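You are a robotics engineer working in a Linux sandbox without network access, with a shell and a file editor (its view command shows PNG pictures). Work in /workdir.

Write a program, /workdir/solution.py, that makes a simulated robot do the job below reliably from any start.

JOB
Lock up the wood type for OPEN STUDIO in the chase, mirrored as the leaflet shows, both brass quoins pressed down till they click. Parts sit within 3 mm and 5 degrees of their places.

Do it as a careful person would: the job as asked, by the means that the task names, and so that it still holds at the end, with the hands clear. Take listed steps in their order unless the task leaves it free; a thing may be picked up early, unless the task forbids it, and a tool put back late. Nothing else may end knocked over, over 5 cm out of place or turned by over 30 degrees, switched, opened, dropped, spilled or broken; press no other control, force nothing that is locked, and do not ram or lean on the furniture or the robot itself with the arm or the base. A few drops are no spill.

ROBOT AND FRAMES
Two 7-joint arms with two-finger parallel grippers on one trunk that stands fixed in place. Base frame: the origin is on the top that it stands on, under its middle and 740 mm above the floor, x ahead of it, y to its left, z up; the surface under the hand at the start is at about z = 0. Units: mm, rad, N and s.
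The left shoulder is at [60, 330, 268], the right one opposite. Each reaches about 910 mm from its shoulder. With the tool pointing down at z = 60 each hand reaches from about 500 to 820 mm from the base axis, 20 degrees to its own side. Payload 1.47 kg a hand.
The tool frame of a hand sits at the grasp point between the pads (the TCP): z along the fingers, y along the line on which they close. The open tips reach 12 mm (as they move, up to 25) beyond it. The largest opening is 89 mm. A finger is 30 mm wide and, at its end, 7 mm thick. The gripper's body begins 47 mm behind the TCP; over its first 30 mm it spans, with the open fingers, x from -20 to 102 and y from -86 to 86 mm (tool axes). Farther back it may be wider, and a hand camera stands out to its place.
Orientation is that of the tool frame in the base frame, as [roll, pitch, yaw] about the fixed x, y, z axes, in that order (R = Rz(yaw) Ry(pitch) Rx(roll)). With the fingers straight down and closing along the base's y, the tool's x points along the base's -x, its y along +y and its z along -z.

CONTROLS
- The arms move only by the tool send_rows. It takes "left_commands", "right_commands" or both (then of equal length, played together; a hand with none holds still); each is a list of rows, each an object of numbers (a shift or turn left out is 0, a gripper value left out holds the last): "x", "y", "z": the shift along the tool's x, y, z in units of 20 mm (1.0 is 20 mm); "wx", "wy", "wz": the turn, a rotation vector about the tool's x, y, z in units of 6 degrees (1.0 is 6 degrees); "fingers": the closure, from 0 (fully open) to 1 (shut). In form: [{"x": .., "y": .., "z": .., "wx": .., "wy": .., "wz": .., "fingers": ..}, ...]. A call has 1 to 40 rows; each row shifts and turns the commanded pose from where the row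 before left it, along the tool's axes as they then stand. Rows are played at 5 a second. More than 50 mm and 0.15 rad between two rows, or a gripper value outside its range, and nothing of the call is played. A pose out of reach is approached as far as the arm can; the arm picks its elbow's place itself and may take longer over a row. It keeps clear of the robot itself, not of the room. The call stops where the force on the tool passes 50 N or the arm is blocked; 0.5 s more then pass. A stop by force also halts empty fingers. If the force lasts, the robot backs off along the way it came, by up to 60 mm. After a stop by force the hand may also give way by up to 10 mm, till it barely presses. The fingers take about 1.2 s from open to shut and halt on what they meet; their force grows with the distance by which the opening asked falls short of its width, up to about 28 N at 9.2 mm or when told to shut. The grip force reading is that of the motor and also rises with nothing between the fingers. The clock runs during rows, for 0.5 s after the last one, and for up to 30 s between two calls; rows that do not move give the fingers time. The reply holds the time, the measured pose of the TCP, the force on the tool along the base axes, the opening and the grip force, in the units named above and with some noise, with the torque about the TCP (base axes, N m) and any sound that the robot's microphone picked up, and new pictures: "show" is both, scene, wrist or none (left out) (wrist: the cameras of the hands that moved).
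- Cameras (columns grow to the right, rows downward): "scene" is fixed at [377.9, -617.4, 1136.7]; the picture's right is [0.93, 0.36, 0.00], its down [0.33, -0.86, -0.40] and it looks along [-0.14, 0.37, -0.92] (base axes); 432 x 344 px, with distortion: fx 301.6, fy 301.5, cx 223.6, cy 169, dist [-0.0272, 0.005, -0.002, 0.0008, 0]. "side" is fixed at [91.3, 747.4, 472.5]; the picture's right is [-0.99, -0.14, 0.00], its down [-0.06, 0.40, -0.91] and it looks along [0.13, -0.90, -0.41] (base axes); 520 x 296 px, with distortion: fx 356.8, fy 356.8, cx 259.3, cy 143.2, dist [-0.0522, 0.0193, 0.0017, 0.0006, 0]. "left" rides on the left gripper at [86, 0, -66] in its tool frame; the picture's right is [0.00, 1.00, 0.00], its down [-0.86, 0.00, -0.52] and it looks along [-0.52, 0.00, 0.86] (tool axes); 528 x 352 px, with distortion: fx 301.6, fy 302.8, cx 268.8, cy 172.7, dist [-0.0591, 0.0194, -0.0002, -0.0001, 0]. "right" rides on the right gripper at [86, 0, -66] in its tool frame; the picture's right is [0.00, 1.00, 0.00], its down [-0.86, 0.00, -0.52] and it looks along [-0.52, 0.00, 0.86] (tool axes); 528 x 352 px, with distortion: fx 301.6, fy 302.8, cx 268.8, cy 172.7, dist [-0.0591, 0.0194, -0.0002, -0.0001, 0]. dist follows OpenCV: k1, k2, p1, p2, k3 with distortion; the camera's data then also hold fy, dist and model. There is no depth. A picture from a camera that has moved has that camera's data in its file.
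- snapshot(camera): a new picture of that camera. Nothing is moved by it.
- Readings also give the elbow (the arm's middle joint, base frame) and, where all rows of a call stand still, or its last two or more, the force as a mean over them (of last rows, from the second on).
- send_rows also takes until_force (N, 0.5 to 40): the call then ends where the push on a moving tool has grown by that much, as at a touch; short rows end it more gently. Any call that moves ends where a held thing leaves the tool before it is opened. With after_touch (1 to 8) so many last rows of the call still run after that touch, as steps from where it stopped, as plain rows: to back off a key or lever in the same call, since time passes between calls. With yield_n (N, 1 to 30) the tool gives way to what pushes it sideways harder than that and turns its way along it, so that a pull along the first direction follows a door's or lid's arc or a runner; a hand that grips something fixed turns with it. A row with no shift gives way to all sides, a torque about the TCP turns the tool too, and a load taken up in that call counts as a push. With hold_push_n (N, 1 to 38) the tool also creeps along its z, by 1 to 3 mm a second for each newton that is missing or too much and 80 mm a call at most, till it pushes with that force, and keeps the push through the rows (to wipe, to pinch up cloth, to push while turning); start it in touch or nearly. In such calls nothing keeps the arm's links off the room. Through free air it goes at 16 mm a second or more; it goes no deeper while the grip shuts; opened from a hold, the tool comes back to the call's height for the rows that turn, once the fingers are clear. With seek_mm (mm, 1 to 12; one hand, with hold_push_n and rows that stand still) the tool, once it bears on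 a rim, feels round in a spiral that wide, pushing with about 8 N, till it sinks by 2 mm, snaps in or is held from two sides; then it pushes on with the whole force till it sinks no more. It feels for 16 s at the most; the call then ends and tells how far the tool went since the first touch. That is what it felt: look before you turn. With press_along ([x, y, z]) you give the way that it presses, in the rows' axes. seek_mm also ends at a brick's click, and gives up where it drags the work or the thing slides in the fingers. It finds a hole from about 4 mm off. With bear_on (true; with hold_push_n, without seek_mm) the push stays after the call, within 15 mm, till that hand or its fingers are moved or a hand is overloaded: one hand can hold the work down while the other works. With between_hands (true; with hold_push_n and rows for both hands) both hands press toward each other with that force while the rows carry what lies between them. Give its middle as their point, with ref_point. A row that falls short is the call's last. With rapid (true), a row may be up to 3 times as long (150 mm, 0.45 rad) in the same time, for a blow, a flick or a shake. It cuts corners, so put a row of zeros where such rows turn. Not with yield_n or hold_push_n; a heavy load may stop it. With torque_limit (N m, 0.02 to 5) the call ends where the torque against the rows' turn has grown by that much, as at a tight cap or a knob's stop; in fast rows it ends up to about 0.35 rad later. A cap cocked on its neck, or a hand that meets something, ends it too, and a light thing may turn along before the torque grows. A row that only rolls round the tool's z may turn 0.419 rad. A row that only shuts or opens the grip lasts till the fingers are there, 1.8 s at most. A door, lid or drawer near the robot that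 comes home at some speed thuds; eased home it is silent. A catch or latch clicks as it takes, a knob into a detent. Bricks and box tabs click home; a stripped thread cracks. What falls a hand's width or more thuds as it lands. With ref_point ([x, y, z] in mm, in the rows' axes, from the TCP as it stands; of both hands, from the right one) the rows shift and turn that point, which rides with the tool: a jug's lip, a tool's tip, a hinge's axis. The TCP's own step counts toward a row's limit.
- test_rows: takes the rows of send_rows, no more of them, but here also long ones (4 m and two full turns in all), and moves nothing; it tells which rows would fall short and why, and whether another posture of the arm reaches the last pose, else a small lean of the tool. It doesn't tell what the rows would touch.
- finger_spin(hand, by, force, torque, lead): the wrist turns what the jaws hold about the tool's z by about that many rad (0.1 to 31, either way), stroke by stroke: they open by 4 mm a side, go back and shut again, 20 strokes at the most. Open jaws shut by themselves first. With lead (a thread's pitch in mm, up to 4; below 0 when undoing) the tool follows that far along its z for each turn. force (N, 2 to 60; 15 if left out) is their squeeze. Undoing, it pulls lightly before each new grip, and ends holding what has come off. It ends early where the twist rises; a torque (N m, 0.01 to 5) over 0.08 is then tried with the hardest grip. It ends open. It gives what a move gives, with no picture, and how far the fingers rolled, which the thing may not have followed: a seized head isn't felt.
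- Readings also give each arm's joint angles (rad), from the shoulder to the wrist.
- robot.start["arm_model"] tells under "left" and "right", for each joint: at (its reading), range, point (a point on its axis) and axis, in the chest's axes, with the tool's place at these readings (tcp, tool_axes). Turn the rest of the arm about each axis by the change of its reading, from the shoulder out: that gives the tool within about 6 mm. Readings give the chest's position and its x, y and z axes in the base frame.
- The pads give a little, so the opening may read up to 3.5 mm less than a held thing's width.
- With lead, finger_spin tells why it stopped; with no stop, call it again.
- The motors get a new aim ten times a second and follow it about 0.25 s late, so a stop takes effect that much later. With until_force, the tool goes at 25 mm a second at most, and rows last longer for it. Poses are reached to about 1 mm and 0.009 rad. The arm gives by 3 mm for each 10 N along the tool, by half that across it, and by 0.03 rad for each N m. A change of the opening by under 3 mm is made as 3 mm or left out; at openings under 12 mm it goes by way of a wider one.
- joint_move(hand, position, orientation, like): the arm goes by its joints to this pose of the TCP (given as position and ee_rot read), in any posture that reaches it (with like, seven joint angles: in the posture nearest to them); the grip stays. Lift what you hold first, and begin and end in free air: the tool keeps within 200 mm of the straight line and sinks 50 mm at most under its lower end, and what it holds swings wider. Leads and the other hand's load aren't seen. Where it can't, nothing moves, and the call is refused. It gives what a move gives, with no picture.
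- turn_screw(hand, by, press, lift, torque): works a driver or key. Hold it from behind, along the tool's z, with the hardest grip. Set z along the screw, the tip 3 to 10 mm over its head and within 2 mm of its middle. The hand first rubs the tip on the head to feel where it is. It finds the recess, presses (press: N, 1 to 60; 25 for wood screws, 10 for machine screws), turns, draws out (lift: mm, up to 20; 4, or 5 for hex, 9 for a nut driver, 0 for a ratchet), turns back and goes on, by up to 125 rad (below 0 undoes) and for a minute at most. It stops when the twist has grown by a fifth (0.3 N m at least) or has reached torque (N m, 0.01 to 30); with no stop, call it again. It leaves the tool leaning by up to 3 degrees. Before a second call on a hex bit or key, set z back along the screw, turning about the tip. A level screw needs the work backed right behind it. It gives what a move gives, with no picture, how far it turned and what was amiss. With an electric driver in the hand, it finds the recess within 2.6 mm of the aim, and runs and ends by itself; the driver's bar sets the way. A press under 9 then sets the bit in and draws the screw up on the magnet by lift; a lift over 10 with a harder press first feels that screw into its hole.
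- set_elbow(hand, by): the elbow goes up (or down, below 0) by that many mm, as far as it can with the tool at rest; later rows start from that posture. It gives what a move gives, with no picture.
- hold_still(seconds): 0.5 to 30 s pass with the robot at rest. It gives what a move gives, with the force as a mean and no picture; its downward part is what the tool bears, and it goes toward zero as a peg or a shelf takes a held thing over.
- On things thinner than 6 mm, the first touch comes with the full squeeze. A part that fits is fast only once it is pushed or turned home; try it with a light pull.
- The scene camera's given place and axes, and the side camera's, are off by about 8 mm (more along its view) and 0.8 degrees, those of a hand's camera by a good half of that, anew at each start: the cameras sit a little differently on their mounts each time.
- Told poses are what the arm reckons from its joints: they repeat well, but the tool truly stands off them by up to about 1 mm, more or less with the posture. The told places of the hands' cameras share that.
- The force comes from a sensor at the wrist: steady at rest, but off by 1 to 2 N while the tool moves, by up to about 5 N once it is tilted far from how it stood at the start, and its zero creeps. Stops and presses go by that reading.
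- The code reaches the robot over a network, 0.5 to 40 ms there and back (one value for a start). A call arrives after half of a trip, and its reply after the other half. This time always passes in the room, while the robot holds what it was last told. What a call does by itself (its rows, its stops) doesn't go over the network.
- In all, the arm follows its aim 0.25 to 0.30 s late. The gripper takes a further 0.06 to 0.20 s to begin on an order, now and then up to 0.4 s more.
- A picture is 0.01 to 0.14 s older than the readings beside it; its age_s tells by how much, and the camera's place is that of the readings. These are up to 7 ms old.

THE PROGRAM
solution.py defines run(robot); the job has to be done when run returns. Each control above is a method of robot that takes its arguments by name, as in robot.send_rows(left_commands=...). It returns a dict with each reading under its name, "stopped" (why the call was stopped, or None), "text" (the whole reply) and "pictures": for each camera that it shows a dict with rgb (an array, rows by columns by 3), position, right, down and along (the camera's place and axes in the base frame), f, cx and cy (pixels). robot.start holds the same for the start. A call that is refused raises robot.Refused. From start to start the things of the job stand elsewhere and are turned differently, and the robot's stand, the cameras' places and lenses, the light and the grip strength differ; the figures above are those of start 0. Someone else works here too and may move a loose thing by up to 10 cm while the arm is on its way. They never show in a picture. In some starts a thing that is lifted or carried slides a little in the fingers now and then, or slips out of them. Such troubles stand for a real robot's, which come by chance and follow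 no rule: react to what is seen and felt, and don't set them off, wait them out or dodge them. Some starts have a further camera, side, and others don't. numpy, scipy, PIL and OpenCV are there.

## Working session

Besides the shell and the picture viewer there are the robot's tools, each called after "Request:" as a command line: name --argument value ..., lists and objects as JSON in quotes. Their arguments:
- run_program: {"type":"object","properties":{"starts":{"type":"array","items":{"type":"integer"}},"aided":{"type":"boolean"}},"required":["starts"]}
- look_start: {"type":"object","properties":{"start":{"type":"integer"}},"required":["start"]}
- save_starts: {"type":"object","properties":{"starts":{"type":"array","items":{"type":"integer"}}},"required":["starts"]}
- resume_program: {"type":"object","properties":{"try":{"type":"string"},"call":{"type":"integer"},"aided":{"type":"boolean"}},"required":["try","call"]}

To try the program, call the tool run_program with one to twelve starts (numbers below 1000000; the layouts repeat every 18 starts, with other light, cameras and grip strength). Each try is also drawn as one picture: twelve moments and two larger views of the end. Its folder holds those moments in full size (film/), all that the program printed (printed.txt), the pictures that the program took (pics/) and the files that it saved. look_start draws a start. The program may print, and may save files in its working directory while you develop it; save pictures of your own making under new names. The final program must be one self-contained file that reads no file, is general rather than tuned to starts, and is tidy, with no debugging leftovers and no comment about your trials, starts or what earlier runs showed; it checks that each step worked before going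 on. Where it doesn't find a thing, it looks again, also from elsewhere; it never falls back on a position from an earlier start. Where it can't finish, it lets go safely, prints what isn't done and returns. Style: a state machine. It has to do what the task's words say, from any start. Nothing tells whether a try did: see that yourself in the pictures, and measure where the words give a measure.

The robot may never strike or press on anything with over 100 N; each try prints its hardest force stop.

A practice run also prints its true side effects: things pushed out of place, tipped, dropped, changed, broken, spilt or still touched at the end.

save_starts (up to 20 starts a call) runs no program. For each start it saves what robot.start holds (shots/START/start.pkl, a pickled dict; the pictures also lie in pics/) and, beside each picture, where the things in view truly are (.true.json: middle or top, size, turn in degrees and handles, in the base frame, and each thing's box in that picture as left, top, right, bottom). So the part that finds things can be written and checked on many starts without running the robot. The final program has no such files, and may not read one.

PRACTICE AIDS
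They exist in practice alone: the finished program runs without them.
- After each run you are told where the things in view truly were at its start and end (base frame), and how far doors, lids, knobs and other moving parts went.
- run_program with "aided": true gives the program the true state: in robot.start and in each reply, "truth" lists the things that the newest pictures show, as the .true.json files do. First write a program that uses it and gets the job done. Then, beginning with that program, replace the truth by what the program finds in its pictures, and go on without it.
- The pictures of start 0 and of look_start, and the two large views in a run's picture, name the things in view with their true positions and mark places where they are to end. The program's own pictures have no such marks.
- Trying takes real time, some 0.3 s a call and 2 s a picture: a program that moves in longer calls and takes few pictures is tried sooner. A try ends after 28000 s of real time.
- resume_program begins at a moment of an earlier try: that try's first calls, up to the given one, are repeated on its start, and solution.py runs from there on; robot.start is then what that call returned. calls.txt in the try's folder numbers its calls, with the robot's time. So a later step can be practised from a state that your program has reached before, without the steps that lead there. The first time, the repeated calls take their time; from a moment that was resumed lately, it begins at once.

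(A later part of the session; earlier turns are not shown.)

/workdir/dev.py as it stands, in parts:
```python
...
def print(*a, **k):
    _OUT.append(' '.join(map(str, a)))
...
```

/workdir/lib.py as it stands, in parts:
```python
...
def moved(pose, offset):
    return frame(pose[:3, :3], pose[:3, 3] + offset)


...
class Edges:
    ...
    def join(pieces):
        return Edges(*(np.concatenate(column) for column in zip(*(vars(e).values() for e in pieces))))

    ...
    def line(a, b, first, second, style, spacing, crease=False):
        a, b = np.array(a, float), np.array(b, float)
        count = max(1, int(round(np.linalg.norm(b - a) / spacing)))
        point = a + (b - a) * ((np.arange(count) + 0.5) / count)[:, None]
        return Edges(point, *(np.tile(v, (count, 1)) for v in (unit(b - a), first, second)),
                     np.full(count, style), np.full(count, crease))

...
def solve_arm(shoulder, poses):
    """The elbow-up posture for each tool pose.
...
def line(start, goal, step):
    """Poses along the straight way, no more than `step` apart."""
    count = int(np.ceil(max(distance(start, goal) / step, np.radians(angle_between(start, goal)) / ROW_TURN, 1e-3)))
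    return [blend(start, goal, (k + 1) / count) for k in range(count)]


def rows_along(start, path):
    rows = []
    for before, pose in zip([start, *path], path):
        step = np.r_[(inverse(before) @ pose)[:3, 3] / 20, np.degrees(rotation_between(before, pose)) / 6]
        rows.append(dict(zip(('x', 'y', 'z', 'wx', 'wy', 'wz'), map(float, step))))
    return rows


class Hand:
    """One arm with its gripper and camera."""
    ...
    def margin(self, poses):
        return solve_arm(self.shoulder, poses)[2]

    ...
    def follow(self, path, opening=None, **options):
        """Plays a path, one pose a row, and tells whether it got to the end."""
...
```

Request:
run_program --starts '[74,75,76,77,78,79,80,81,82,83,84,85]'

```text
start 74: the program ran to its end; ended at 1118 s after 693 calls; force stops 0; side effects: none; picture: runs/037_start74/film.png
truly, at the start (base frame, mm): star block middle [150.0, 499.0, 12.0], turned 13.0 degrees; letter o block middle [226.0, -131.0, 12.0], turned 81.0 degrees; letter p block middle [223.0, 274.0, 12.0], turned -39.0 degrees; letter e block middle [261.0, -413.0, 12.0], turned 78.0 degrees; letter n block middle [484.0, 206.0, 12.0], turned -127.0 degrees; star block middle [254.0, -287.0, 12.0], turned -120.0 degrees; letter s block middle [126.0, -130.0, 12.0], turned 85.0 degrees; letter t block middle [314.0, 519.0, 12.0], turned -80.0 degrees; letter u block middle [434.0, -214.0, 12.0], turned -178.0 degrees; letter d block middle [159.0, 148.0, 12.0], turned 66.0 degrees; letter i block middle [240.0, -200.0, 12.0], turned -96.0 degrees; letter o block middle [40.0, 213.0, 12.0], turned -166.0 degrees; thin reglet middle [346.0, 428.0, 6.0], turned 13.0 degrees; long spacing bar middle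 [462.0, -107.0, 9.0], turned 45.0 degrees; short spacing bar middle [475.0, 343.0, 9.0], turned 86.0 degrees; short quoin middle [352.0, -192.0, 8.0], turned 20.0 degrees
truly, at the end (base frame, mm): star block middle [369.0, -6.0, 32.0], turned -90.0 degrees; letter o block middle [369.0, 20.0, 32.0], turned 90.0 degrees; letter p block middle [369.0, 49.0, 32.0], turned -90.0 degrees; letter e block middle [369.0, 75.0, 32.0], turned -90.0 degrees; letter n block middle [369.0, 103.0, 32.0], turned -90.0 degrees; star block middle [369.0, 130.0, 32.0], turned -90.0 degrees; letter s block middle [307.0, -2.0, 32.0], turned 90.0 degrees; letter t block middle [307.0, 25.0, 32.0], turned -90.0 degrees; letter u block middle [307.0, 53.0, 32.0], turned -90.0 degrees; letter d block middle [307.0, 83.0, 32.0], turned -90.0 degrees; letter i block middle [307.0, 104.0, 32.0], turned -90.0 degrees; letter o block middle [307.0, 126.0, 32.0], turned -90.0 degrees; thin reglet middle [338.0, 62.0, 29.0], turned 90.0 degrees; long spacing bar middle [273.0, 62.0, 29.0], turned 90.0 degrees; short spacing bar middle [337.0, 150.0, 29.0], turned 0.0 degrees; short quoin middle [350.0, -192.0, 8.0], turned 20.0 degrees
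the left hand could not rise: None
RECOVER: the left hand could not rise: None
RECOVER: the left hand could not rise: None
RECOVER: the left hand could not rise: None
RECOVER: the left hand could not rise: None
RECOVER: the left hand could not rise: None
RECOVER: the left hand could not rise: None
RECOVER: the left hand could not rise: None
RECOVER: the left hand could not rise: None
RECOVER: the left hand could not rise: None
RECOVER: the left hand could not rise: None
RECOVER: the left hand could not rise: None
RECOVER: the left hand could not rise: None
RECOVER: the left hand could not rise: None
RECOVER: the left hand could not rise: None
RECOVER: the left hand could not rise: None
RECOVER: the left hand could not rise: None
RECOVER: the left hand could not rise: None
RECOVER: the left hand could not rise: None
RECOVER: the left hand could not rise: None
RECOVER: the left hand could not rise: None
RECOVER: the left hand could not rise: None
RECOVER: the left hand could not rise: None
RECOVER: the left hand could not rise: None
RECOVER: the left hand could not rise: None
RECOVER: the left hand could not rise: None
RECOVER: the left hand could not rise: None
RECOVER: the left hand could not rise: None
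RECOVER: the left hand could not rise: None
RECOVER: the left hand could not rise: None
RECOVER: the left hand could not rise: None
RECOVER: the left hand could not rise: None
RECOVER: the left hand could not rise: None
RECOVER: the left hand could not rise: None
RECOVER: the left hand could not rise: None
RECOVER: the left hand could not rise: None
RECOVER: the left hand could not rise: None
RECOVER: the left hand could not rise: None
RECOVER: the left hand could not rise: None
RECOVER: the left hand could not rise: None
RECOVER: the left hand could not rise: None
RECOVER: the left hand could not rise: None
RECOVER: the left hand could not rise: None
RECOVER: the left hand could not rise: None
RECOVER: the left hand could not rise: None
RECOVER: the left hand could not rise: None
RECOVER: the left hand could not rise: None
RECOVER: the left hand could not rise: None
RECOVER: the left hand could not rise: None
RECOVER: the left hand could not rise: None
RECOVER: the left hand could not rise: None
RECOVER: the left hand could not rise: None
RECOVER: the left hand could not rise: None
RECOVER: the left hand could not rise: None
GIVE_UP: the left hand could not rise: None
not done: the short quoin is not in the chase
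FINISH: the left hand could not rise: None

start 75: the program ran to its end; ended at 1095 s after 556 calls; force stops 0; side effects: none; picture: runs/037_start75/film.png
truly, at the start (base frame, mm): star block middle [206.0, 47.0, 12.0], turned 128.0 degrees; letter o block middle [151.0, -446.0, 12.0], turned 104.0 degrees; letter p block middle [109.0, 75.0, 12.0], turned 125.0 degrees; letter e block middle [435.0, -449.0, 12.0], turned -76.0 degrees; letter n block middle [542.0, -51.0, 12.0], turned -29.0 degrees; star block middle [502.0, -382.0, 12.0], turned -64.0 degrees; letter s block middle [248.0, -602.0, 12.0], turned 138.0 degrees; letter t block middle [113.0, -17.0, 12.0], turned 71.0 degrees; letter u block middle [319.0, -379.0, 12.0], turned -167.0 degrees; letter d block middle [202.0, -181.0, 12.0], turned 30.0 degrees; letter i block middle [229.0, -340.0, 12.0], turned 4.0 degrees; letter o block middle [246.0, 266.0, 12.0], turned -37.0 degrees; thin reglet middle [315.0, 67.0, 6.0], turned 72.0 degrees; long spacing bar middle [571.0, -515.0, 9.0], turned -43.0 degrees; short spacing bar middle [558.0, 203.0, 9.0], turned -153.0 degrees; short quoin middle [390.0, -662.0, 8.0], turned 112.0 degrees
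truly, at the end (base frame, mm): star block middle [419.0, -256.0, 32.0], turned 90.0 degrees; letter o block middle [419.0, -230.0, 32.0], turned -90.0 degrees; letter p block middle [419.0, -201.0, 32.0], turned -90.0 degrees; letter e block middle [419.0, -175.0, 32.0], turned -90.0 degrees; letter n block middle [419.0, -147.0, 32.0], turned -90.0 degrees; star block middle [419.0, -120.0, 32.0], turned -90.0 degrees; letter s block middle [357.0, -252.0, 32.0], turned -90.0 degrees; letter t block middle [357.0, -225.0, 32.0], turned -90.0 degrees; letter u block middle [357.0, -197.0, 32.0], turned -90.0 degrees; letter d block middle [357.0, -167.0, 32.0], turned -90.0 degrees; letter i block middle [357.0, -146.0, 32.0], turned 90.0 degrees; letter o block middle [357.0, -124.0, 32.0], turned -90.0 degrees; thin reglet middle [388.0, -188.0, 29.0], turned -90.0 degrees; long spacing bar middle [323.0, -188.0, 29.0], turned 90.0 degrees; short spacing bar middle [387.0, -100.0, 29.0], turned 180.0 degrees; short quoin middle [388.0, -82.0, 31.0], turned 90.0 degrees
PICK: the jaws did not close on the O

start 76: the program ran to its end; ended at 966 s after 510 calls; force stops 0; side effects: none; picture: runs/037_start76/film.png
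truly, at the start (base frame, mm): star block middle [260.0, 230.0, 12.0], turned -108.0 degrees; letter o block middle [517.0, -289.0, 12.0], turned -43.0 degrees; letter p block middle [295.0, 497.0, 12.0], turned 142.0 degrees; letter e block middle [527.0, -137.0, 12.0], turned -128.0 degrees; letter n block middle [102.0, 190.0, 12.0], turned -164.0 degrees; star block middle [389.0, -332.0, 12.0], turned 162.0 degrees; letter s block middle [228.0, -180.0, 12.0], turned 144.0 degrees; letter t block middle [373.0, 498.0, 12.0], turned -172.0 degrees; letter u block middle [299.0, -182.0, 12.0], turned -51.0 degrees; letter d block middle [412.0, 264.0, 12.0], turned 164.0 degrees; letter i block middle [521.0, -211.0, 12.0], turned 1.0 degrees; letter o block middle [408.0, 353.0, 12.0], turned -173.0 degrees; thin reglet middle [536.0, 192.0, 6.0], turned 103.0 degrees; long spacing bar middle [102.0, -148.0, 9.0], turned -31.0 degrees; short spacing bar middle [594.0, 347.0, 9.0], turned 53.0 degrees; short quoin middle [400.0, -202.0, 8.0], turned 38.0 degrees
truly, at the end (base frame, mm): star block middle [419.0, -56.0, 32.0], turned -90.0 degrees; letter o block middle [419.0, -30.0, 32.0], turned -90.0 degrees; letter p block middle [419.0, -1.0, 32.0], turned -90.0 degrees; letter e block middle [419.0, 25.0, 32.0], turned -90.0 degrees; letter n block middle [419.0, 53.0, 32.0], turned -90.0 degrees; star block middle [419.0, 80.0, 32.0], turned -90.0 degrees; letter s block middle [357.0, -52.0, 32.0], turned 90.0 degrees; letter t block middle [357.0, -25.0, 32.0], turned -90.0 degrees; letter u block middle [357.0, 3.0, 32.0], turned -90.0 degrees; letter d block middle [357.0, 33.0, 32.0], turned -90.0 degrees; letter i block middle [357.0, 54.0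, 32.0], turned 90.0 degrees; letter o block middle [357.0, 76.0, 32.0], turned 90.0 degrees; thin reglet middle [388.0, 12.0, 29.0], turned -90.0 degrees; long spacing bar middle [323.0, 12.0, 29.0], turned 90.0 degrees; short spacing bar middle [387.0, 100.0, 29.0], turned 0.0 degrees; short quoin middle [388.0, 118.0, 31.0], turned 90.0 degrees

start 77: the program ran to its end; ended at 878 s after 462 calls; force stops 0; side effects: none; picture: runs/037_start77/film.png
truly, at the start (base frame, mm): star block middle [128.0, 223.0, 12.0], turned 19.0 degrees; letter o block middle [327.0, -57.0, 12.0], turned 4.0 degrees; letter p block middle [431.0, 439.0, 12.0], turned 89.0 degrees; letter e block middle [319.0, -168.0, 12.0], turned 52.0 degrees; letter n block middle [430.0, 573.0, 12.0], turned 159.0 degrees; star block middle [417.0, -306.0, 12.0], turned 129.0 degrees; letter s block middle [534.0, -143.0, 12.0], turned 104.0 degrees; letter t block middle [200.0, 174.0, 12.0], turned -74.0 degrees; letter u block middle [173.0, 40.0, 12.0], turned -147.0 degrees; letter d block middle [352.0, 455.0, 12.0], turned -138.0 degrees; letter i block middle [292.0, -335.0, 12.0], turned 17.0 degrees; letter o block middle [177.0, 503.0, 12.0], turned 119.0 degrees; thin reglet middle [460.0, 339.0, 6.0], turned 144.0 degrees; long spacing bar middle [432.0, -96.0, 9.0], turned 117.0 degrees; short spacing bar middle [537.0, 161.0, 9.0], turned 63.0 degrees; short quoin middle [494.0, -211.0, 8.0], turned -136.0 degrees
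truly, at the end (base frame, mm): star block middle [419.0, 44.0, 32.0], turned 90.0 degrees; letter o block middle [419.0, 70.0, 32.0], turned 90.0 degrees; letter p block middle [419.0, 99.0, 32.0], turned -90.0 degrees; letter e block middle [419.0, 125.0, 32.0], turned -90.0 degrees; letter n block middle [419.0, 153.0, 32.0], turned 90.0 degrees; star block middle [419.0, 180.0, 32.0], turned -90.0 degrees; letter s block middle [357.0, 48.0, 32.0], turned 90.0 degrees; letter t block middle [357.0, 75.0, 32.0], turned -90.0 degrees; letter u block middle [357.0, 103.0, 32.0], turned -90.0 degrees; letter d block middle [357.0, 133.0, 32.0], turned -90.0 degrees; letter i block middle [357.0, 154.0, 32.0], turned 90.0 degrees; letter o block middle [357.0, 176.0, 32.0], turned 90.0 degrees; thin reglet middle [388.0, 112.0, 29.0], turned -90.0 degrees; long spacing bar middle [323.0, 112.0, 29.0], turned 90.0 degrees; short spacing bar middle [387.0, 200.0, 29.0], turned 0.0 degrees; short quoin middle [388.0, 218.0, 31.0], turned -90.0 degrees

start 78: the program ran to its end; ended at 1074 s after 557 calls; force stops 0; side effects: none; picture: runs/037_start78/film.png
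truly, at the start (base frame, mm): star block middle [191.0, 372.0, 12.0], turned 82.0 degrees; letter o block middle [164.0, -214.0, 12.0], turned -107.0 degrees; letter p block middle [205.0, 436.0, 12.0], turned -83.0 degrees; letter e block middle [280.0, -238.0, 12.0], turned 126.0 degrees; letter n block middle [295.0, 370.0, 12.0], turned -82.0 degrees; star block middle [392.0, -178.0, 12.0], turned 95.0 degrees; letter s block middle [142.0, 138.0, 12.0], turned -45.0 degrees; letter t block middle [298.0, 631.0, 12.0], turned 20.0 degrees; letter u block middle [271.0, -23.0, 12.0], turned -57.0 degrees; letter d block middle [122.0, 207.0, 12.0], turned -86.0 degrees; letter i block middle [348.0, 7.0, 12.0], turned -97.0 degrees; letter o block middle [558.0, 511.0, 12.0], turned 67.0 degrees; thin reglet middle [395.0, 586.0, 6.0], turned -60.0 degrees; long spacing bar middle [105.0, -86.0, 9.0], turned 172.0 degrees; short spacing bar middle [432.0, 429.0, 9.0], turned 107.0 degrees; short quoin middle [331.0, -138.0, 8.0], turned 94.0 degrees
truly, at the end (base frame, mm): star block middle [369.0, 94.0, 32.0], turned 90.0 degrees; letter o block middle [307.0, 226.0, 32.0], turned -90.0 degrees; letter p block middle [369.0, 149.0, 32.0], turned -90.0 degrees; letter e block middle [369.0, 175.0, 32.0], turned -90.0 degrees; letter n block middle [369.0, 203.0, 32.0], turned -90.0 degrees; star block middle [369.0, 230.0, 32.0], turned 90.0 degrees; letter s block middle [307.0, 98.0, 32.0], turned -90.0 degrees; letter t block middle [307.0, 125.0, 32.0], turned -90.0 degrees; letter u block middle [307.0, 153.0, 32.0], turned -90.0 degrees; letter d block middle [307.0, 183.0, 32.0], turned -90.0 degrees; letter i block middle [307.0, 204.0, 32.0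], turned -90.0 degrees; letter o block middle [369.0, 120.0, 32.0], turned 90.0 degrees; thin reglet middle [338.0, 162.0, 29.0], turned 90.0 degrees; long spacing bar middle [273.0, 162.0, 29.0], turned 90.0 degrees; short spacing bar middle [338.0, 250.0, 29.0], turned -180.0 degrees; short quoin middle [338.0, 268.0, 31.0], turned 90.0 degrees

start 79: the program ran to its end; ended at 1117 s after 561 calls; force stops 0; side effects: none; picture: runs/037_start79/film.png
truly, at the start (base frame, mm): star block middle [431.0, 158.0, 12.0], turned -35.0 degrees; letter o block middle [381.0, -527.0, 12.0], turned -148.0 degrees; letter p block middle [319.0, 155.0, 12.0], turned 6.0 degrees; letter e block middle [297.0, -404.0, 12.0], turned 176.0 degrees; letter n block middle [378.0, 15.0, 12.0], turned -50.0 degrees; star block middle [198.0, -262.0, 12.0], turned 79.0 degrees; letter s block middle [218.0, -389.0, 12.0], turned 94.0 degrees; letter t block middle [234.0, 23.0, 12.0], turned 164.0 degrees; letter u block middle [407.0, -382.0, 12.0], turned -172.0 degrees; letter d block middle [450.0, 12.0, 12.0], turned 177.0 degrees; letter i block middle [259.0, -456.0, 12.0], turned 97.0 degrees; letter o block middle [264.0, 242.0, 12.0], turned 15.0 degrees; thin reglet middle [425.0, 275.0, 6.0], turned -21.0 degrees; long spacing bar middle [525.0, -430.0, 9.0], turned 127.0 degrees; short spacing bar middle [552.0, -200.0, 9.0], turned 99.0 degrees; short quoin middle [73.0, -532.0, 8.0], turned 14.0 degrees
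truly, at the end (base frame, mm): star block middle [419.0, -120.0, 32.0], turned -90.0 degrees; letter o block middle [419.0, -230.0, 32.0], turned -90.0 degrees; letter p block middle [419.0, -201.0, 32.0], turned -90.0 degrees; letter e block middle [419.0, -175.0, 32.0], turned -90.0 degrees; letter n block middle [419.0, -147.0, 32.0], turned -90.0 degrees; star block middle [419.0, -256.0, 32.0], turned 90.0 degrees; letter s block middle [357.0, -252.0, 32.0], turned 90.0 degrees; letter t block middle [357.0, -225.0, 32.0], turned -90.0 degrees; letter u block middle [357.0, -197.0, 32.0], turned -90.0 degrees; letter d block middle [357.0, -167.0, 32.0], turned -90.0 degrees; letter i block middle [357.0, -146.0, 32.0], turned -90.0 degrees; letter o block middle [357.0, -124.0, 32.0], turned 90.0 degrees; thin reglet middle [388.0, -188.0, 29.0], turned 90.0 degrees; long spacing bar middle [323.0, -188.0, 29.0], turned 90.0 degrees; short spacing bar middle [387.0, -100.0, 29.0], turned 180.0 degrees; short quoin middle [388.0, -82.0, 31.0], turned -90.0 degrees
SET_IN: the left hand stopped on its way: stopped in row 14 (left hand): the held thing left the tool; the commanded pose is now the measured one
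PICK: the right hand could not rise: stopped in row 7 (right hand): the held thing left the tool; the commanded pose is now the measured one
SET_ASIDE: the right hand stopped on its way: stopped in row 9 (right hand): the held thing left the tool; the commanded pose is now the measured one

start 80: the program ran to its end; ended at 1004 s after 508 calls; force stops 0; side effects: none; picture: runs/037_start80/film.png
truly, at the start (base frame, mm): star block middle [153.0, 50.0, 12.0], turned 137.0 degrees; letter o block middle [375.0, -348.0, 12.0], turned -107.0 degrees; letter p block middle [517.0, -2.0, 12.0], turned -143.0 degrees; letter e block middle [322.0, -546.0, 12.0], turned 43.0 degrees; letter n block middle [316.0, 156.0, 12.0], turned -133.0 degrees; star block middle [148.0, -431.0, 12.0], turned -76.0 degrees; letter s block middle [541.0, -298.0, 12.0], turned -68.0 degrees; letter t block middle [470.0, 249.0, 12.0], turned 121.0 degrees; letter u block middle [90.0, -507.0, 12.0], turned -149.0 degrees; letter d block middle [365.0, 245.0, 12.0], turned 18.0 degrees; letter i block middle [193.0, -306.0, 12.0], turned 139.0 degrees; letter o block middle [437.0, 324.0, 12.0], turned 18.0 degrees; thin reglet middle [409.0, 81.0, 6.0], turned 95.0 degrees; long spacing bar middle [511.0, -423.0, 9.0], turned -66.0 degrees; short spacing bar middle [154.0, -72.0, 9.0], turned 169.0 degrees; short quoin middle [341.0, -450.0, 8.0], turned 94.0 degrees
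truly, at the end (base frame, mm): star block middle [419.0, -256.0, 32.0], turned 90.0 degrees; letter o block middle [419.0, -230.0, 32.0], turned -90.0 degrees; letter p block middle [419.0, -201.0, 32.0], turned -90.0 degrees; letter e block middle [419.0, -175.0, 32.0], turned -90.0 degrees; letter n block middle [419.0, -147.0, 32.0], turned -90.0 degrees; star block middle [419.0, -120.0, 32.0], turned 90.0 degrees; letter s block middle [357.0, -252.0, 32.0], turned -90.0 degrees; letter t block middle [357.0, -225.0, 32.0], turned -90.0 degrees; letter u block middle [357.0, -197.0, 32.0], turned -90.0 degrees; letter d block middle [357.0, -167.0, 32.0], turned -90.0 degrees; letter i block middle [357.0, -146.0, 32.0], turned 90.0 degrees; letter o block middle [357.0, -124.0, 32.0], turned -90.0 degrees; thin reglet middle [388.0, -188.0, 29.0], turned -90.0 degrees; long spacing bar middle [323.0, -188.0, 29.0], turned -90.0 degrees; short spacing bar middle [387.0, -100.0, 29.0], turned 180.0 degrees; short quoin middle [388.0, -82.0, 31.0], turned 90.0 degrees

start 81: the program ran to its end; ended at 1020 s after 542 calls; force stops 0; side effects: none; picture: runs/037_start81/film.png
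truly, at the start (base frame, mm): star block middle [277.0, 295.0, 12.0], turned -150.0 degrees; letter o block middle [179.0, -446.0, 12.0], turned 108.0 degrees; letter p block middle [163.0, 47.0, 12.0], turned 51.0 degrees; letter e block middle [379.0, -421.0, 12.0], turned 76.0 degrees; letter n block middle [140.0, 229.0, 12.0], turned 26.0 degrees; star block middle [162.0, -83.0, 12.0], turned 179.0 degrees; letter s block middle [378.0, -188.0, 12.0], turned 121.0 degrees; letter t block middle [293.0, 218.0, 12.0], turned 30.0 degrees; letter u block middle [230.0, -283.0, 12.0], turned -136.0 degrees; letter d block middle [538.0, 81.0, 12.0], turned 83.0 degrees; letter i block middle [277.0, -390.0, 12.0], turned 141.0 degrees; letter o block middle [161.0, 114.0, 12.0], turned -64.0 degrees; thin reglet middle [494.0, 179.0, 6.0], turned 174.0 degrees; long spacing bar middle [450.0, -284.0, 9.0], turned 37.0 degrees; short spacing bar middle [502.0, 324.0, 9.0], turned -169.0 degrees; short quoin middle [286.0, -488.0, 8.0], turned 4.0 degrees
truly, at the end (base frame, mm): star block middle [419.0, 80.0, 32.0], turned -90.0 degrees; letter o block middle [357.0, 76.0, 32.0], turned -90.0 degrees; letter p block middle [419.0, -1.0, 32.0], turned -90.0 degrees; letter e block middle [419.0, 25.0, 32.0], turned -90.0 degrees; letter n block middle [419.0, 53.0, 32.0], turned 90.0 degrees; star block middle [419.0, -56.0, 32.0], turned -90.0 degrees; letter s block middle [357.0, -52.0, 32.0], turned 90.0 degrees; letter t block middle [357.0, -25.0, 32.0], turned -90.0 degrees; letter u block middle [357.0, 3.0, 32.0], turned -90.0 degrees; letter d block middle [357.0, 33.0, 32.0], turned -90.0 degrees; letter i block middle [357.0, 54.0, 32.0],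 turned -90.0 degrees; letter o block middle [419.0, -30.0, 32.0], turned -90.0 degrees; thin reglet middle [388.0, 12.0, 29.0], turned -90.0 degrees; long spacing bar middle [323.0, 13.0, 29.0], turned 90.0 degrees; short spacing bar middle [388.0, 100.0, 29.0], turned -180.0 degrees; short quoin middle [388.0, 118.0, 31.0], turned 90.0 degrees
APPROACH: the left hand finds no way to [ 232. -280.  131.]
APPROACH: the right hand finds no way to [ 270. -487.  130.]

start 82: the program ran to its end; ended at 938 s after 508 calls; force stops 0; side effects: none; picture: runs/037_start82/film.png
truly, at the start (base frame, mm): star block middle [158.0, 250.0, 12.0], turned -67.0 degrees; letter o block middle [194.0, -66.0, 12.0], turned -49.0 degrees; letter p block middle [238.0, 470.0, 12.0], turned -177.0 degrees; letter e block middle [454.0, -248.0, 12.0], turned -57.0 degrees; letter n block middle [300.0, 387.0, 12.0], turned 149.0 degrees; star block middle [433.0, -398.0, 12.0], turned 102.0 degrees; letter s block middle [559.0, -102.0, 12.0], turned -117.0 degrees; letter t block middle [313.0, 212.0, 12.0], turned 43.0 degrees; letter u block middle [115.0, -197.0, 12.0], turned -50.0 degrees; letter d block middle [151.0, 6.0, 12.0], turned 178.0 degrees; letter i block middle [552.0, 32.0, 12.0], turned 5.0 degrees; letter o block middle [157.0, 184.0, 12.0], turned 39.0 degrees; thin reglet middle [469.0, 283.0, 6.0], turned 122.0 degrees; long spacing bar middle [312.0, -158.0, 9.0], turned 180.0 degrees; short spacing bar middle [440.0, 464.0, 9.0], turned -156.0 degrees; short quoin middle [300.0, -319.0, 8.0], turned -98.0 degrees
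truly, at the end (base frame, mm): star block middle [419.0, -56.0, 32.0], turned -90.0 degrees; letter o block middle [419.0, -30.0, 32.0], turned -90.0 degrees; letter p block middle [419.0, -1.0, 32.0], turned -90.0 degrees; letter e block middle [419.0, 25.0, 32.0], turned -90.0 degrees; letter n block middle [419.0, 53.0, 32.0], turned 90.0 degrees; star block middle [419.0, 80.0, 32.0], turned 90.0 degrees; letter s block middle [356.0, -52.0, 32.0], turned -90.0 degrees; letter t block middle [356.0, -25.0, 32.0], turned -90.0 degrees; letter u block middle [356.0, 3.0, 32.0], turned -90.0 degrees; letter d block middle [356.0, 33.0, 32.0], turned -90.0 degrees; letter i block middle [356.0, 54.0, 32.0], turned -90.0 degrees; letter o block middle [356.0, 76.0, 32.0], turned 90.0 degrees; thin reglet middle [388.0, 12.0, 29.0], turned -90.0 degrees; long spacing bar middle [322.0, 12.0, 29.0], turned -90.0 degrees; short spacing bar middle [387.0, 100.0, 29.0], turned 180.0 degrees; short quoin middle [388.0, 118.0, 31.0], turned -90.0 degrees
PICK: the jaws did not close on the P

start 83: the program ran to its end; ended at 1026 s after 523 calls; force stops 0; side effects: none; picture: runs/037_start83/film.png
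truly, at the start (base frame, mm): star block middle [507.0, 182.0, 12.0], turned -86.0 degrees; letter o block middle [407.0, -617.0, 12.0], turned -163.0 degrees; letter p block middle [204.0, 44.0, 12.0], turned -178.0 degrees; letter e block middle [451.0, -364.0, 12.0], turned -154.0 degrees; letter n block middle [519.0, 22.0, 12.0], turned 131.0 degrees; star block middle [374.0, -442.0, 12.0], turned 144.0 degrees; letter s block middle [177.0, -99.0, 12.0], turned 43.0 degrees; letter t block middle [308.0, 25.0, 12.0], turned 50.0 degrees; letter u block middle [317.0, -517.0, 12.0], turned 23.0 degrees; letter d block middle [386.0, 47.0, 12.0], turned 134.0 degrees; letter i block middle [195.0, -628.0, 12.0], turned 130.0 degrees; letter o block middle [269.0, 99.0, 12.0], turned -33.0 degrees; thin reglet middle [208.0, 216.0, 6.0], turned 146.0 degrees; long spacing bar middle [113.0, -506.0, 9.0], turned 38.0 degrees; short spacing bar middle [368.0, 150.0, 9.0], turned -72.0 degrees; short quoin middle [401.0, -512.0, 8.0], turned -63.0 degrees
truly, at the end (base frame, mm): star block middle [419.0, -120.0, 32.0], turned -90.0 degrees; letter o block middle [419.0, -230.0, 32.0], turned -90.0 degrees; letter p block middle [419.0, -201.0, 32.0], turned -90.0 degrees; letter e block middle [419.0, -175.0, 32.0], turned -90.0 degrees; letter n block middle [419.0, -147.0, 32.0], turned 90.0 degrees; star block middle [419.0, -256.0, 32.0], turned -90.0 degrees; letter s block middle [357.0, -252.0, 32.0], turned 90.0 degrees; letter t block middle [357.0, -225.0, 32.0], turned -90.0 degrees; letter u block middle [356.0, -197.0, 32.0], turned -90.0 degrees; letter d block middle [356.0, -167.0, 32.0], turned -90.0 degrees; letter i block middle [356.0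, -146.0, 32.0], turned -90.0 degrees; letter o block middle [356.0, -124.0, 32.0], turned -90.0 degrees; thin reglet middle [388.0, -188.0, 29.0], turned -90.0 degrees; long spacing bar middle [322.0, -188.0, 29.0], turned -90.0 degrees; short spacing bar middle [388.0, -100.0, 29.0], turned 180.0 degrees; short quoin middle [388.0, -82.0, 31.0], turned -90.0 degrees
PICK: the fingers met something above the E

start 84: the program ran to its end; ended at 1015 s after 539 calls; force stops 0; side effects: none; picture: runs/037_start84/film.png
truly, at the start (base frame, mm): star block middle [546.0, 454.0, 12.0], turned -102.0 degrees; letter o block middle [523.0, -133.0, 12.0], turned -145.0 degrees; letter p block middle [186.0, 229.0, 12.0], turned -153.0 degrees; letter e block middle [281.0, -46.0, 12.0], turned -127.0 degrees; letter n block middle [153.0, 402.0, 12.0], turned -35.0 degrees; star block middle [208.0, 139.0, 12.0], turned 168.0 degrees; letter s block middle [222.0, -194.0, 12.0], turned 84.0 degrees; letter t block middle [398.0, 404.0, 12.0], turned -15.0 degrees; letter u block middle [356.0, -356.0, 12.0], turned 83.0 degrees; letter d block middle [263.0, 345.0, 12.0], turned 82.0 degrees; letter i block middle [398.0, -176.0, 12.0], turned 54.0 degrees; letter o block middle [312.0, 539.0, 12.0], turned -10.0 degrees; thin reglet middle [515.0, 207.0, 6.0], turned -80.0 degrees; long spacing bar middle [500.0, -23.0, 9.0], turned -172.0 degrees; short spacing bar middle [483.0, 368.0, 9.0], turned 90.0 degrees; short quoin middle [194.0, -25.0, 8.0], turned 128.0 degrees
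truly, at the end (base frame, mm): star block middle [419.0, 180.0, 32.0], turned -90.0 degrees; letter o block middle [419.0, 70.0, 32.0], turned -90.0 degrees; letter p block middle [419.0, 99.0, 32.0], turned -90.0 degrees; letter e block middle [419.0, 125.0, 32.0], turned -90.0 degrees; letter n block middle [419.0, 153.0, 32.0], turned -90.0 degrees; star block middle [419.0, 44.0, 32.0], turned -90.0 degrees; letter s block middle [357.0, 48.0, 32.0], turned 90.0 degrees; letter t block middle [357.0, 75.0, 32.0], turned -90.0 degrees; letter u block middle [357.0, 103.0, 32.0], turned -90.0 degrees; letter d block middle [357.0, 133.0, 32.0], turned -90.0 degrees; letter i block middle [357.0, 154.0, 32.0], turned 90.0 degrees; letter o block middle [357.0, 176.0, 32.0], turned -90.0 degrees; thin reglet middle [388.0, 112.0, 29.0], turned 90.0 degrees; long spacing bar middle [323.0, 112.0, 29.0], turned -90.0 degrees; short spacing bar middle [387.0, 200.0, 29.0], turned 0.0 degrees; short quoin middle [388.0, 218.0, 31.0], turned -90.0 degrees
PICK: the jaws did not close on the O
PICK: the fingers met something above the long quoin

start 85: the program ran to its end; ended at 1077 s after 559 calls; force stops 0; side effects: none; picture: runs/037_start85/film.png
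truly, at the start (base frame, mm): star block middle [501.0, 123.0, 12.0], turned -180.0 degrees; letter o block middle [240.0, -309.0, 12.0], turned 117.0 degrees; letter p block middle [325.0, 371.0, 12.0], turned 158.0 degrees; letter e block middle [106.0, 95.0, 12.0], turned -89.0 degrees; letter n block middle [447.0, 376.0, 12.0], turned 120.0 degrees; star block middle [97.0, 3.0, 12.0], turned -157.0 degrees; letter s block middle [502.0, -166.0, 12.0], turned 144.0 degrees; letter t block middle [447.0, 313.0, 12.0], turned 69.0 degrees; letter u block middle [486.0, -18.0, 12.0], turned 50.0 degrees; letter d block middle [143.0, 505.0, 12.0], turned 172.0 degrees; letter i block middle [412.0, -220.0, 12.0], turned 128.0 degrees; letter o block middle [286.0, 508.0, 12.0], turned -68.0 degrees; thin reglet middle [462.0, 590.0, 6.0], turned -109.0 degrees; long spacing bar middle [377.0, -89.0, 9.0], turned -116.0 degrees; short spacing bar middle [486.0, 453.0, 9.0], turned -171.0 degrees; short quoin middle [133.0, -191.0, 8.0], turned -17.0 degrees
truly, at the end (base frame, mm): star block middle [369.0, 44.0, 32.0], turned -90.0 degrees; letter o block middle [369.0, 70.0, 32.0], turned 90.0 degrees; letter p block middle [369.0, 99.0, 32.0], turned -90.0 degrees; letter e block middle [369.0, 125.0, 32.0], turned -90.0 degrees; letter n block middle [369.0, 153.0, 32.0], turned 90.0 degrees; star block middle [369.0, 180.0, 32.0], turned 90.0 degrees; letter s block middle [307.0, 48.0, 32.0], turned -90.0 degrees; letter t block middle [307.0, 75.0, 32.0], turned -90.0 degrees; letter u block middle [307.0, 103.0, 32.0], turned -90.0 degrees; letter d block middle [307.0, 133.0, 32.0], turned -90.0 degrees; letter i block middle [307.0, 154.0, 32.0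], turned 90.0 degrees; letter o block middle [307.0, 176.0, 32.0], turned -90.0 degrees; thin reglet middle [338.0, 112.0, 29.0], turned 90.0 degrees; long spacing bar middle [273.0, 112.0, 29.0], turned -90.0 degrees; short spacing bar middle [337.0, 200.0, 29.0], turned 180.0 degrees; short quoin middle [338.0, 218.0, 31.0], turned -90.0 degrees
PICK: the fingers met something above the E
```

```bash
cd /workdir/runs/037_start74 && ls . film | head -40; head -12 printed.txt; grep -c . calls.txt; sed -n '505,585p' calls.txt | cut -c1-260
```

```text
.:
calls.txt
film
film.png
pics
printed.txt
solution.py

film:
00_0s.png
01_44s.png
02_84s.png
03_134s.png
04_191s.png
05_266s.png
06_369s.png
07_513s.png
08_671s.png
09_828s.png
10_970s.png
11_1118s.png
PICK: the jaws did not close on the O
APPROACH: the right hand finds no way to [219. 278. 131.]
PICK: the left hand could not rise: None
RECOVER: the left hand could not rise: None
RECOVER: the left hand could not rise: None
RECOVER: the left hand could not rise: None
RECOVER: the left hand could not rise: None
RECOVER: the left hand could not rise: None
RECOVER: the left hand could not rise: None
RECOVER: the left hand could not rise: None
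RECOVER: the left hand could not rise: None
RECOVER: the left hand could not rise: None
693
505 953.8 s send_rows
506 953.9 s test_rows
507 955.9 s send_rows
508 959.7 s joint_move
509 959.7 s test_rows
510 961.5 s send_rows
511 962.7 s test_rows
512 970.4 s send_rows
513 973.0 s send_rows
514 974.8 s send_rows
515 976.5 s send_rows
516 978.4 s send_rows
517 979.2 s send_rows
518 979.9 s send_rows
519 980.9 s send_rows
520 981.7 s send_rows
521 982.4 s send_rows
522 983.2 s send_rows
523 983.9 s send_rows
524 984.7 s send_rows
525 985.5 s send_rows
526 986.2 s send_rows
527 987.0 s send_rows
528 987.8 s send_rows
529 988.5 s send_rows
530 989.3 s send_rows
531 990.0 s send_rows
532 990.8 s send_rows
533 991.6 s send_rows
534 992.3 s send_rows
535 993.1 s send_rows
536 993.9 s send_rows
537 994.6 s send_rows
538 995.4 s send_rows
539 996.1 s send_rows
540 996.9 s send_rows
541 997.6 s send_rows
542 998.4 s send_rows
543 999.2 s send_rows
544 999.9 s send_rows
545 1000.7 s send_rows
546 1001.5 s send_rows
547 1002.2 s send_rows
548 1003.0 s send_rows
549 1003.8 s send_rows
550 1004.5 s send_rows
551 1005.3 s send_rows
552 1006.0 s send_rows
553 1006.8 s send_rows
554 1007.5 s send_rows
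555 1008.3 s send_rows
556 1009.1 s send_rows
557 1009.8 s send_rows
558 1010.6 s send_rows
559 1011.4 s send_rows
560 1012.1 s send_rows
561 1012.9 s send_rows
562 1013.6 s send_rows
563 1014.4 s send_rows
564 1015.2 s send_rows
565 1015.9 s send_rows
566 1016.7 s send_rows
567 1017.4 s send_rows
568 1018.2 s send_rows
569 1019.0 s send_rows
570 1019.7 s send_rows
571 1020.5 s send_rows
572 1021.2 s send_rows
573 1022.0 s send_rows
574 1022.8 s send_rows
575 1023.5 s send_rows
576 1024.3 s send_rows
577 1025.0 s send_rows
578 1025.8 s send_rows
579 1026.6 s send_rows
580 1027.3 s send_rows
581 1028.1 s send_rows
582 1028.8 s send_rows
583 1029.6 s send_rows
584 1030.4 s send_rows
585 1031.1 s send_rows
```

View /workdir/runs/037_start74/film.png

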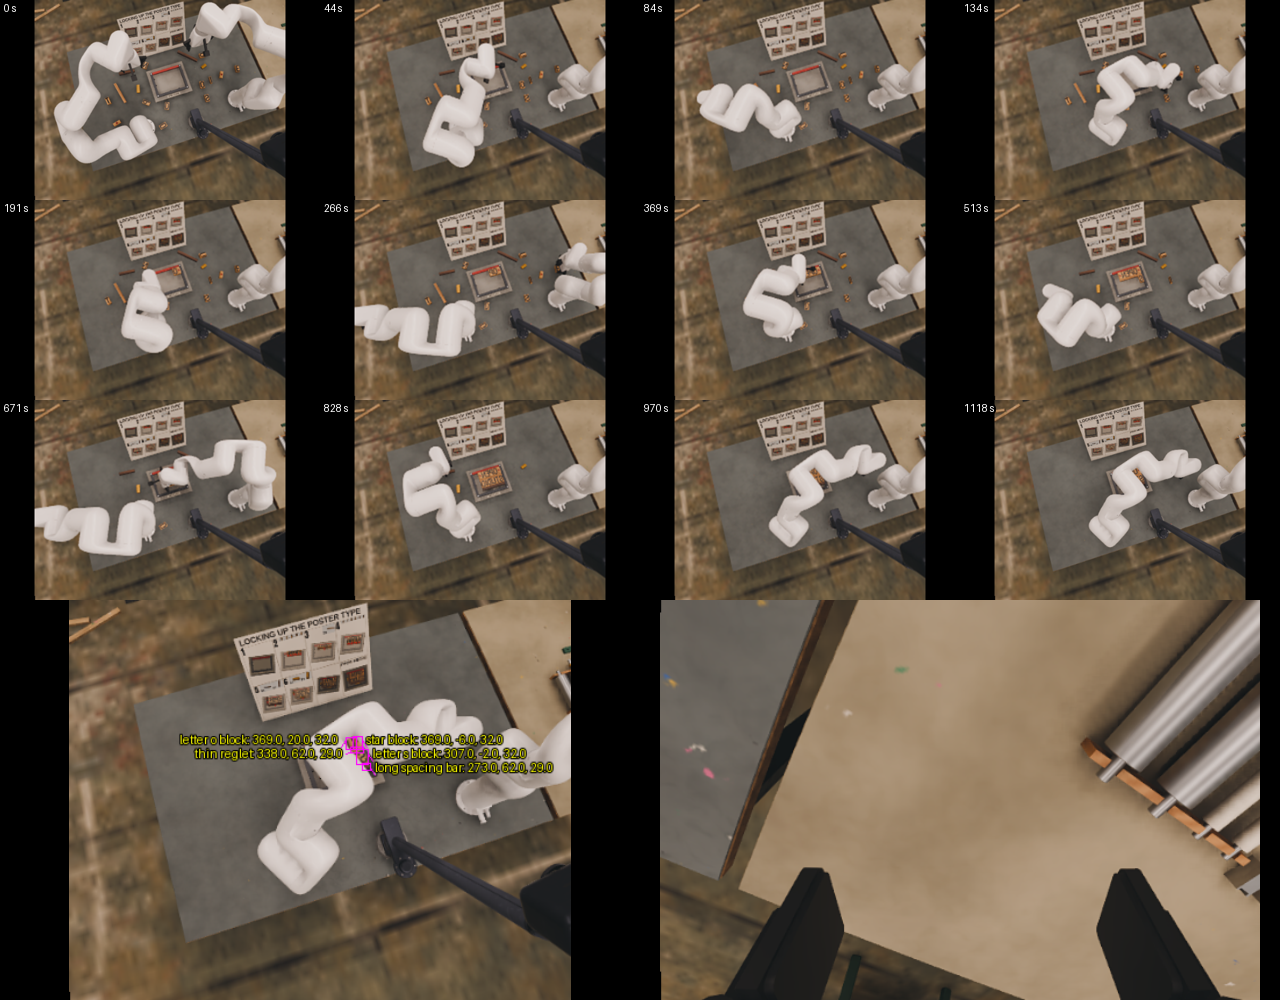

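```bash
cd /workdir && cp solution.py final_037.py && cat lib.py > solution.py && cat >> solution.py <<'E'


def run(robot):
    np.set_printoptions(precision=1, suppress=True, linewidth=200)
    print(robot.start['text'][:1500])
    h = Hand(robot, 'left')
    print('joints', h.joints, 'model', solve_arm(h.shoulder, h.told)[0], 'margin', h.margin([h.told, moved(h.told, 50 * Z), moved(h.told, 100 * Z)]))
    print(h.told, h.shoulder)
    first = moved(h.target, 8 * Z)
    path = line(h.target, first, 4) + line(first, moved(h.target, 55 * Z), 15)
    print(robot.test_rows(left_commands=rows_along(h.target, path))['text'][:700])
    print(h.follow(path), h.reply['text'][:1500])
E
```

```text
(no output)
```

Request:
resume_program --try "037_start74" --call 515

```text
start 74: the program ran to its end; ended at 978 s after 2 calls; force stops 0; side effects: type quoin side is still touched; picture: runs/038_start74/film.png
truly, at the start (base frame, mm): star block middle [150.0, 499.0, 12.0], turned 13.0 degrees; letter o block middle [226.0, -131.0, 12.0], turned 81.0 degrees; letter p block middle [223.0, 274.0, 12.0], turned -39.0 degrees; letter e block middle [261.0, -413.0, 12.0], turned 78.0 degrees; letter n block middle [484.0, 206.0, 12.0], turned -127.0 degrees; star block middle [254.0, -287.0, 12.0], turned -120.0 degrees; letter s block middle [126.0, -130.0, 12.0], turned 85.0 degrees; letter t block middle [314.0, 519.0, 12.0], turned -80.0 degrees; letter u block middle [434.0, -214.0, 12.0], turned -178.0 degrees; letter d block middle [159.0, 148.0, 12.0], turned 66.0 degrees; letter i block middle [240.0, -200.0, 12.0], turned -96.0 degrees; letter o block middle [40.0, 213.0, 12.0], turned -166.0 degrees; thin reglet middle [346.0, 428.0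, 6.0], turned 13.0 degrees; long spacing bar middle [462.0, -107.0, 9.0], turned 45.0 degrees; short spacing bar middle [475.0, 343.0, 9.0], turned 86.0 degrees; short quoin middle [352.0, -192.0, 8.0], turned 20.0 degrees
truly, at the end (base frame, mm): star block middle [369.0, -6.0, 32.0], turned -90.0 degrees; letter o block middle [369.0, 20.0, 32.0], turned 90.0 degrees; letter p block middle [369.0, 49.0, 32.0], turned -90.0 degrees; letter e block middle [369.0, 75.0, 32.0], turned -90.0 degrees; letter n block middle [369.0, 103.0, 32.0], turned -90.0 degrees; star block middle [369.0, 130.0, 32.0], turned -90.0 degrees; letter s block middle [307.0, -2.0, 32.0], turned 90.0 degrees; letter t block middle [307.0, 25.0, 32.0], turned -90.0 degrees; letter u block middle [307.0, 53.0, 32.0], turned -90.0 degrees; letter d block middle [307.0, 83.0, 32.0], turned -90.0 degrees; letter i block middle [307.0, 104.0, 32.0], turned -90.0 degrees; letter o block middle [307.0, 126.0, 32.0], turned -90.0 degrees; thin reglet middle [338.0, 62.0, 29.0], turned 90.0 degrees; long spacing bar middle [273.0, 62.0, 29.0], turned 90.0 degrees; short spacing bar middle [337.0, 150.0, 29.0], turned 0.0 degrees; short quoin middle [351.0, -192.0, 60.0], turned -96.0 degrees
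clock: 976.5
left_position: [336.7, -196.8, 30.5]
left_ee_rot: [-3.138, 0.524, -2.791]
left_contact_force: [0.8, 1.2, -0.1]
left_mean force: [0.82, 1.24, -0.25]
left_moment: [-0.17, 0.11, -0.06]
left_width: 40.0
left_grasp_force: 25.4
left_joint angles: [1.082, 0.721, 0.204, 1.66, -0.834, 0.97, -0.997]
left_elbow: [159.9, 120.0, 453.9]
right_position: [210.5, -701.1, 200.7]
right_ee_rot: [-3.138, 0.0, 0.578]
right_contact_force: [0.4, -0.2, 0.7]
right_mean force: [0.47, -0.14, 0.66]
right_moment: [0.0, 0.08, 0.0]
right_width: 88.8
right_grasp_force: 0.1
right_joint angles: [-1.145, -0.195, -0.038, 2.332, -0.01, 1.009, -1.754]
right_elbow: [56.1, -326.1, 566.0]
left joints allow a turn about the tool's z of: [2.094, -4.712]
chest position: [-0.0, -0.1, 267.8]
chest axes: [[1.0, 0.0, 0.0], [0.0, 1.0, 0.0], [0.0, 0.0, 1.0]]
joints [-62.   41.3 -11.7  95.1  47.8  55.6  57.1] model [[-71.3  40.4   0.   96.   39.6  51.6  61.3]] margin [29.6 33.9 35.3]
[[  -0.8   -0.3    0.5  336.7]
 [  -0.3    0.9    0.2 -196.8]
 [  -0.5   -0.    -0.9   30.5]
 [   0.     0.     0.     1. ]] [ 60.  329.9 267.8]
every row is in reach
True clock: 978.2
left_position: [336.4, -197.4, 82.6]
left_ee_rot: [3.14, 0.527, -2.794]
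left_contact_force: [0.6, 1.1, -1.7]
left_moment: [-0.15, 0.03, -0.08]
left_width: 40.0
left_grasp_force: 25.2
left_joint angles: [1.068, 0.63, 0.234, 1.655, -0.785, 1.056, -1.066]
left_elbow: [152.1, 136.9, 474.8]
right_position: [210.5, -701.2, 200.6]
right_ee_rot: [-3.138, 0.0, 0.578]
right_contact_force: [0.4, -0.1, 0.7]
right_moment: [-0.01, 0.07, 0.0]
right_width: 88.8
right_grasp_force: 0.0
right_joint angles: [-1.145, -0.195, -0.038, 2.332, -0.01, 1.009, -1.754]
right_elbow: [56.1, -326.1, 566.0]
left joints allow a turn about the tool's z of: [1.92, -0.873]
chest position: [-0.0, -0.1, 267.8]
chest axes: [[1.0, 0.0, 0.0], [0.0, 1.0, 0.0], [0.0, 0.0, 1.0]]
```

```bash
cd /workdir && cat lib.py > solution.py && cat >> solution.py <<'E'


def run(robot):
    np.set_printoptions(precision=1, suppress=True, linewidth=200)
    print([k for k in robot.start], robot.start['stopped'])
    print('\n'.join(l for l in robot.start['text'].split('\n') if not l.startswith(('right', 'chest'))))
    h = Hand(robot, 'left')
    for k in range(2):
        print(h.follow([h.target] if k == 0 else line(h.target, moved(h.target, 6 * Z), 4)), '\n'.join(l for l in h.reply['text'].split('\n') if not l.startswith(('right', 'chest'))))
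E
```

```text
(no output)
```

Request:
resume_program --try "037_start74" --call 516

```text
start 74: the program ran to its end; ended at 980 s after 2 calls; force stops 0; side effects: type quoin side is still touched; picture: runs/039_start74/film.png
truly, at the start (base frame, mm): star block middle [150.0, 499.0, 12.0], turned 13.0 degrees; letter o block middle [226.0, -131.0, 12.0], turned 81.0 degrees; letter p block middle [223.0, 274.0, 12.0], turned -39.0 degrees; letter e block middle [261.0, -413.0, 12.0], turned 78.0 degrees; letter n block middle [484.0, 206.0, 12.0], turned -127.0 degrees; star block middle [254.0, -287.0, 12.0], turned -120.0 degrees; letter s block middle [126.0, -130.0, 12.0], turned 85.0 degrees; letter t block middle [314.0, 519.0, 12.0], turned -80.0 degrees; letter u block middle [434.0, -214.0, 12.0], turned -178.0 degrees; letter d block middle [159.0, 148.0, 12.0], turned 66.0 degrees; letter i block middle [240.0, -200.0, 12.0], turned -96.0 degrees; letter o block middle [40.0, 213.0, 12.0], turned -166.0 degrees; thin reglet middle [346.0, 428.0, 6.0], turned 13.0 degrees; long spacing bar middle [462.0, -107.0, 9.0], turned 45.0 degrees; short spacing bar middle [475.0, 343.0, 9.0], turned 86.0 degrees; short quoin middle [352.0, -192.0, 8.0], turned 20.0 degrees
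truly, at the end (base frame, mm): star block middle [369.0, -6.0, 32.0], turned -90.0 degrees; letter o block middle [369.0, 20.0, 32.0], turned 90.0 degrees; letter p block middle [369.0, 49.0, 32.0], turned -90.0 degrees; letter e block middle [369.0, 75.0, 32.0], turned -90.0 degrees; letter n block middle [369.0, 103.0, 32.0], turned -90.0 degrees; star block middle [369.0, 130.0, 32.0], turned -90.0 degrees; letter s block middle [307.0, -2.0, 32.0], turned 90.0 degrees; letter t block middle [307.0, 25.0, 32.0], turned -90.0 degrees; letter u block middle [307.0, 53.0, 32.0], turned -90.0 degrees; letter d block middle [307.0, 83.0, 32.0], turned -90.0 degrees; letter i block middle [307.0, 104.0, 32.0], turned -90.0 degrees; letter o block middle [307.0, 126.0, 32.0], turned -90.0 degrees; thin reglet middle [338.0, 62.0, 29.0], turned 90.0 degrees; long spacing bar middle [273.0, 62.0, 29.0], turned 90.0 degrees; short spacing bar middle [337.0, 150.0, 29.0], turned 0.0 degrees; short quoin middle [351.0, -192.0, 59.0], turned 16.0 degrees
['stopped', 'text', 'clock', 'left_position', 'left_ee_rot', 'left_contact_force', 'left_moment', 'left_width', 'left_grasp_force', 'left_joint angles', 'left_elbow', 'left hand out of reach, approached as far as the arm can', 'right_position', 'right_ee_rot', 'right_contact_force', 'right_moment', 'right_width', 'right_grasp_force', 'right_joint angles', 'right_elbow', "left joints allow a turn about the tool's z of", 'chest position', 'chest axes', 'pictures', 'arm_model'] None
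clock: 978.4
left_position: [336.7, -196.7, 80.7]
left_ee_rot: [-3.138, 0.524, -2.791]
left_contact_force: [0.5, 1.3, -1.2]
left_moment: [-0.18, 0.08, -0.08]
left_width: 40.0
left_grasp_force: 25.1
left_joint angles: [1.065, 0.628, 0.234, 1.663, -0.787, 1.044, -1.061]
left_elbow: [153.1, 137.0, 475.0]
left hand out of reach, approached as far as the arm can: row 7 (row 7: the arm would meet the other arm; short by 8.0 mm and 0.0 rad)
left joints allow a turn about the tool's z of: [1.92, -1.047]
True clock: 979.2
left_position: [336.6, -196.8, 80.2]
left_ee_rot: [-3.138, 0.524, -2.791]
left_contact_force: [0.6, 1.4, -1.4]
left_mean force: [0.49, 1.24, -1.35]
left_moment: [-0.19, 0.08, -0.09]
left_width: 40.0
left_grasp_force: 25.4
left_joint angles: [1.066, 0.63, 0.234, 1.663, -0.789, 1.044, -1.061]
left_elbow: [153.1, 137.0, 475.0]
left joints allow a turn about the tool's z of: [1.92, -1.047]
False clock: 980.1
left_position: [336.6, -196.7, 81.0]
left_ee_rot: [-3.138, 0.524, -2.791]
left_contact_force: [0.6, 1.1, -1.3]
left_moment: [-0.16, 0.08, -0.05]
left_width: 40.0
left_grasp_force: 24.9
left_joint angles: [1.065, 0.628, 0.234, 1.663, -0.787, 1.044, -1.061]
left_elbow: [153.1, 137.0, 475.0]
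left hand out of reach, approached as far as the arm can: row 2 (row 2: the arm would meet the other arm; short by 3.0 mm and 0.0 rad)
left joints allow a turn about the tool's z of: [1.222, -0.698]
```

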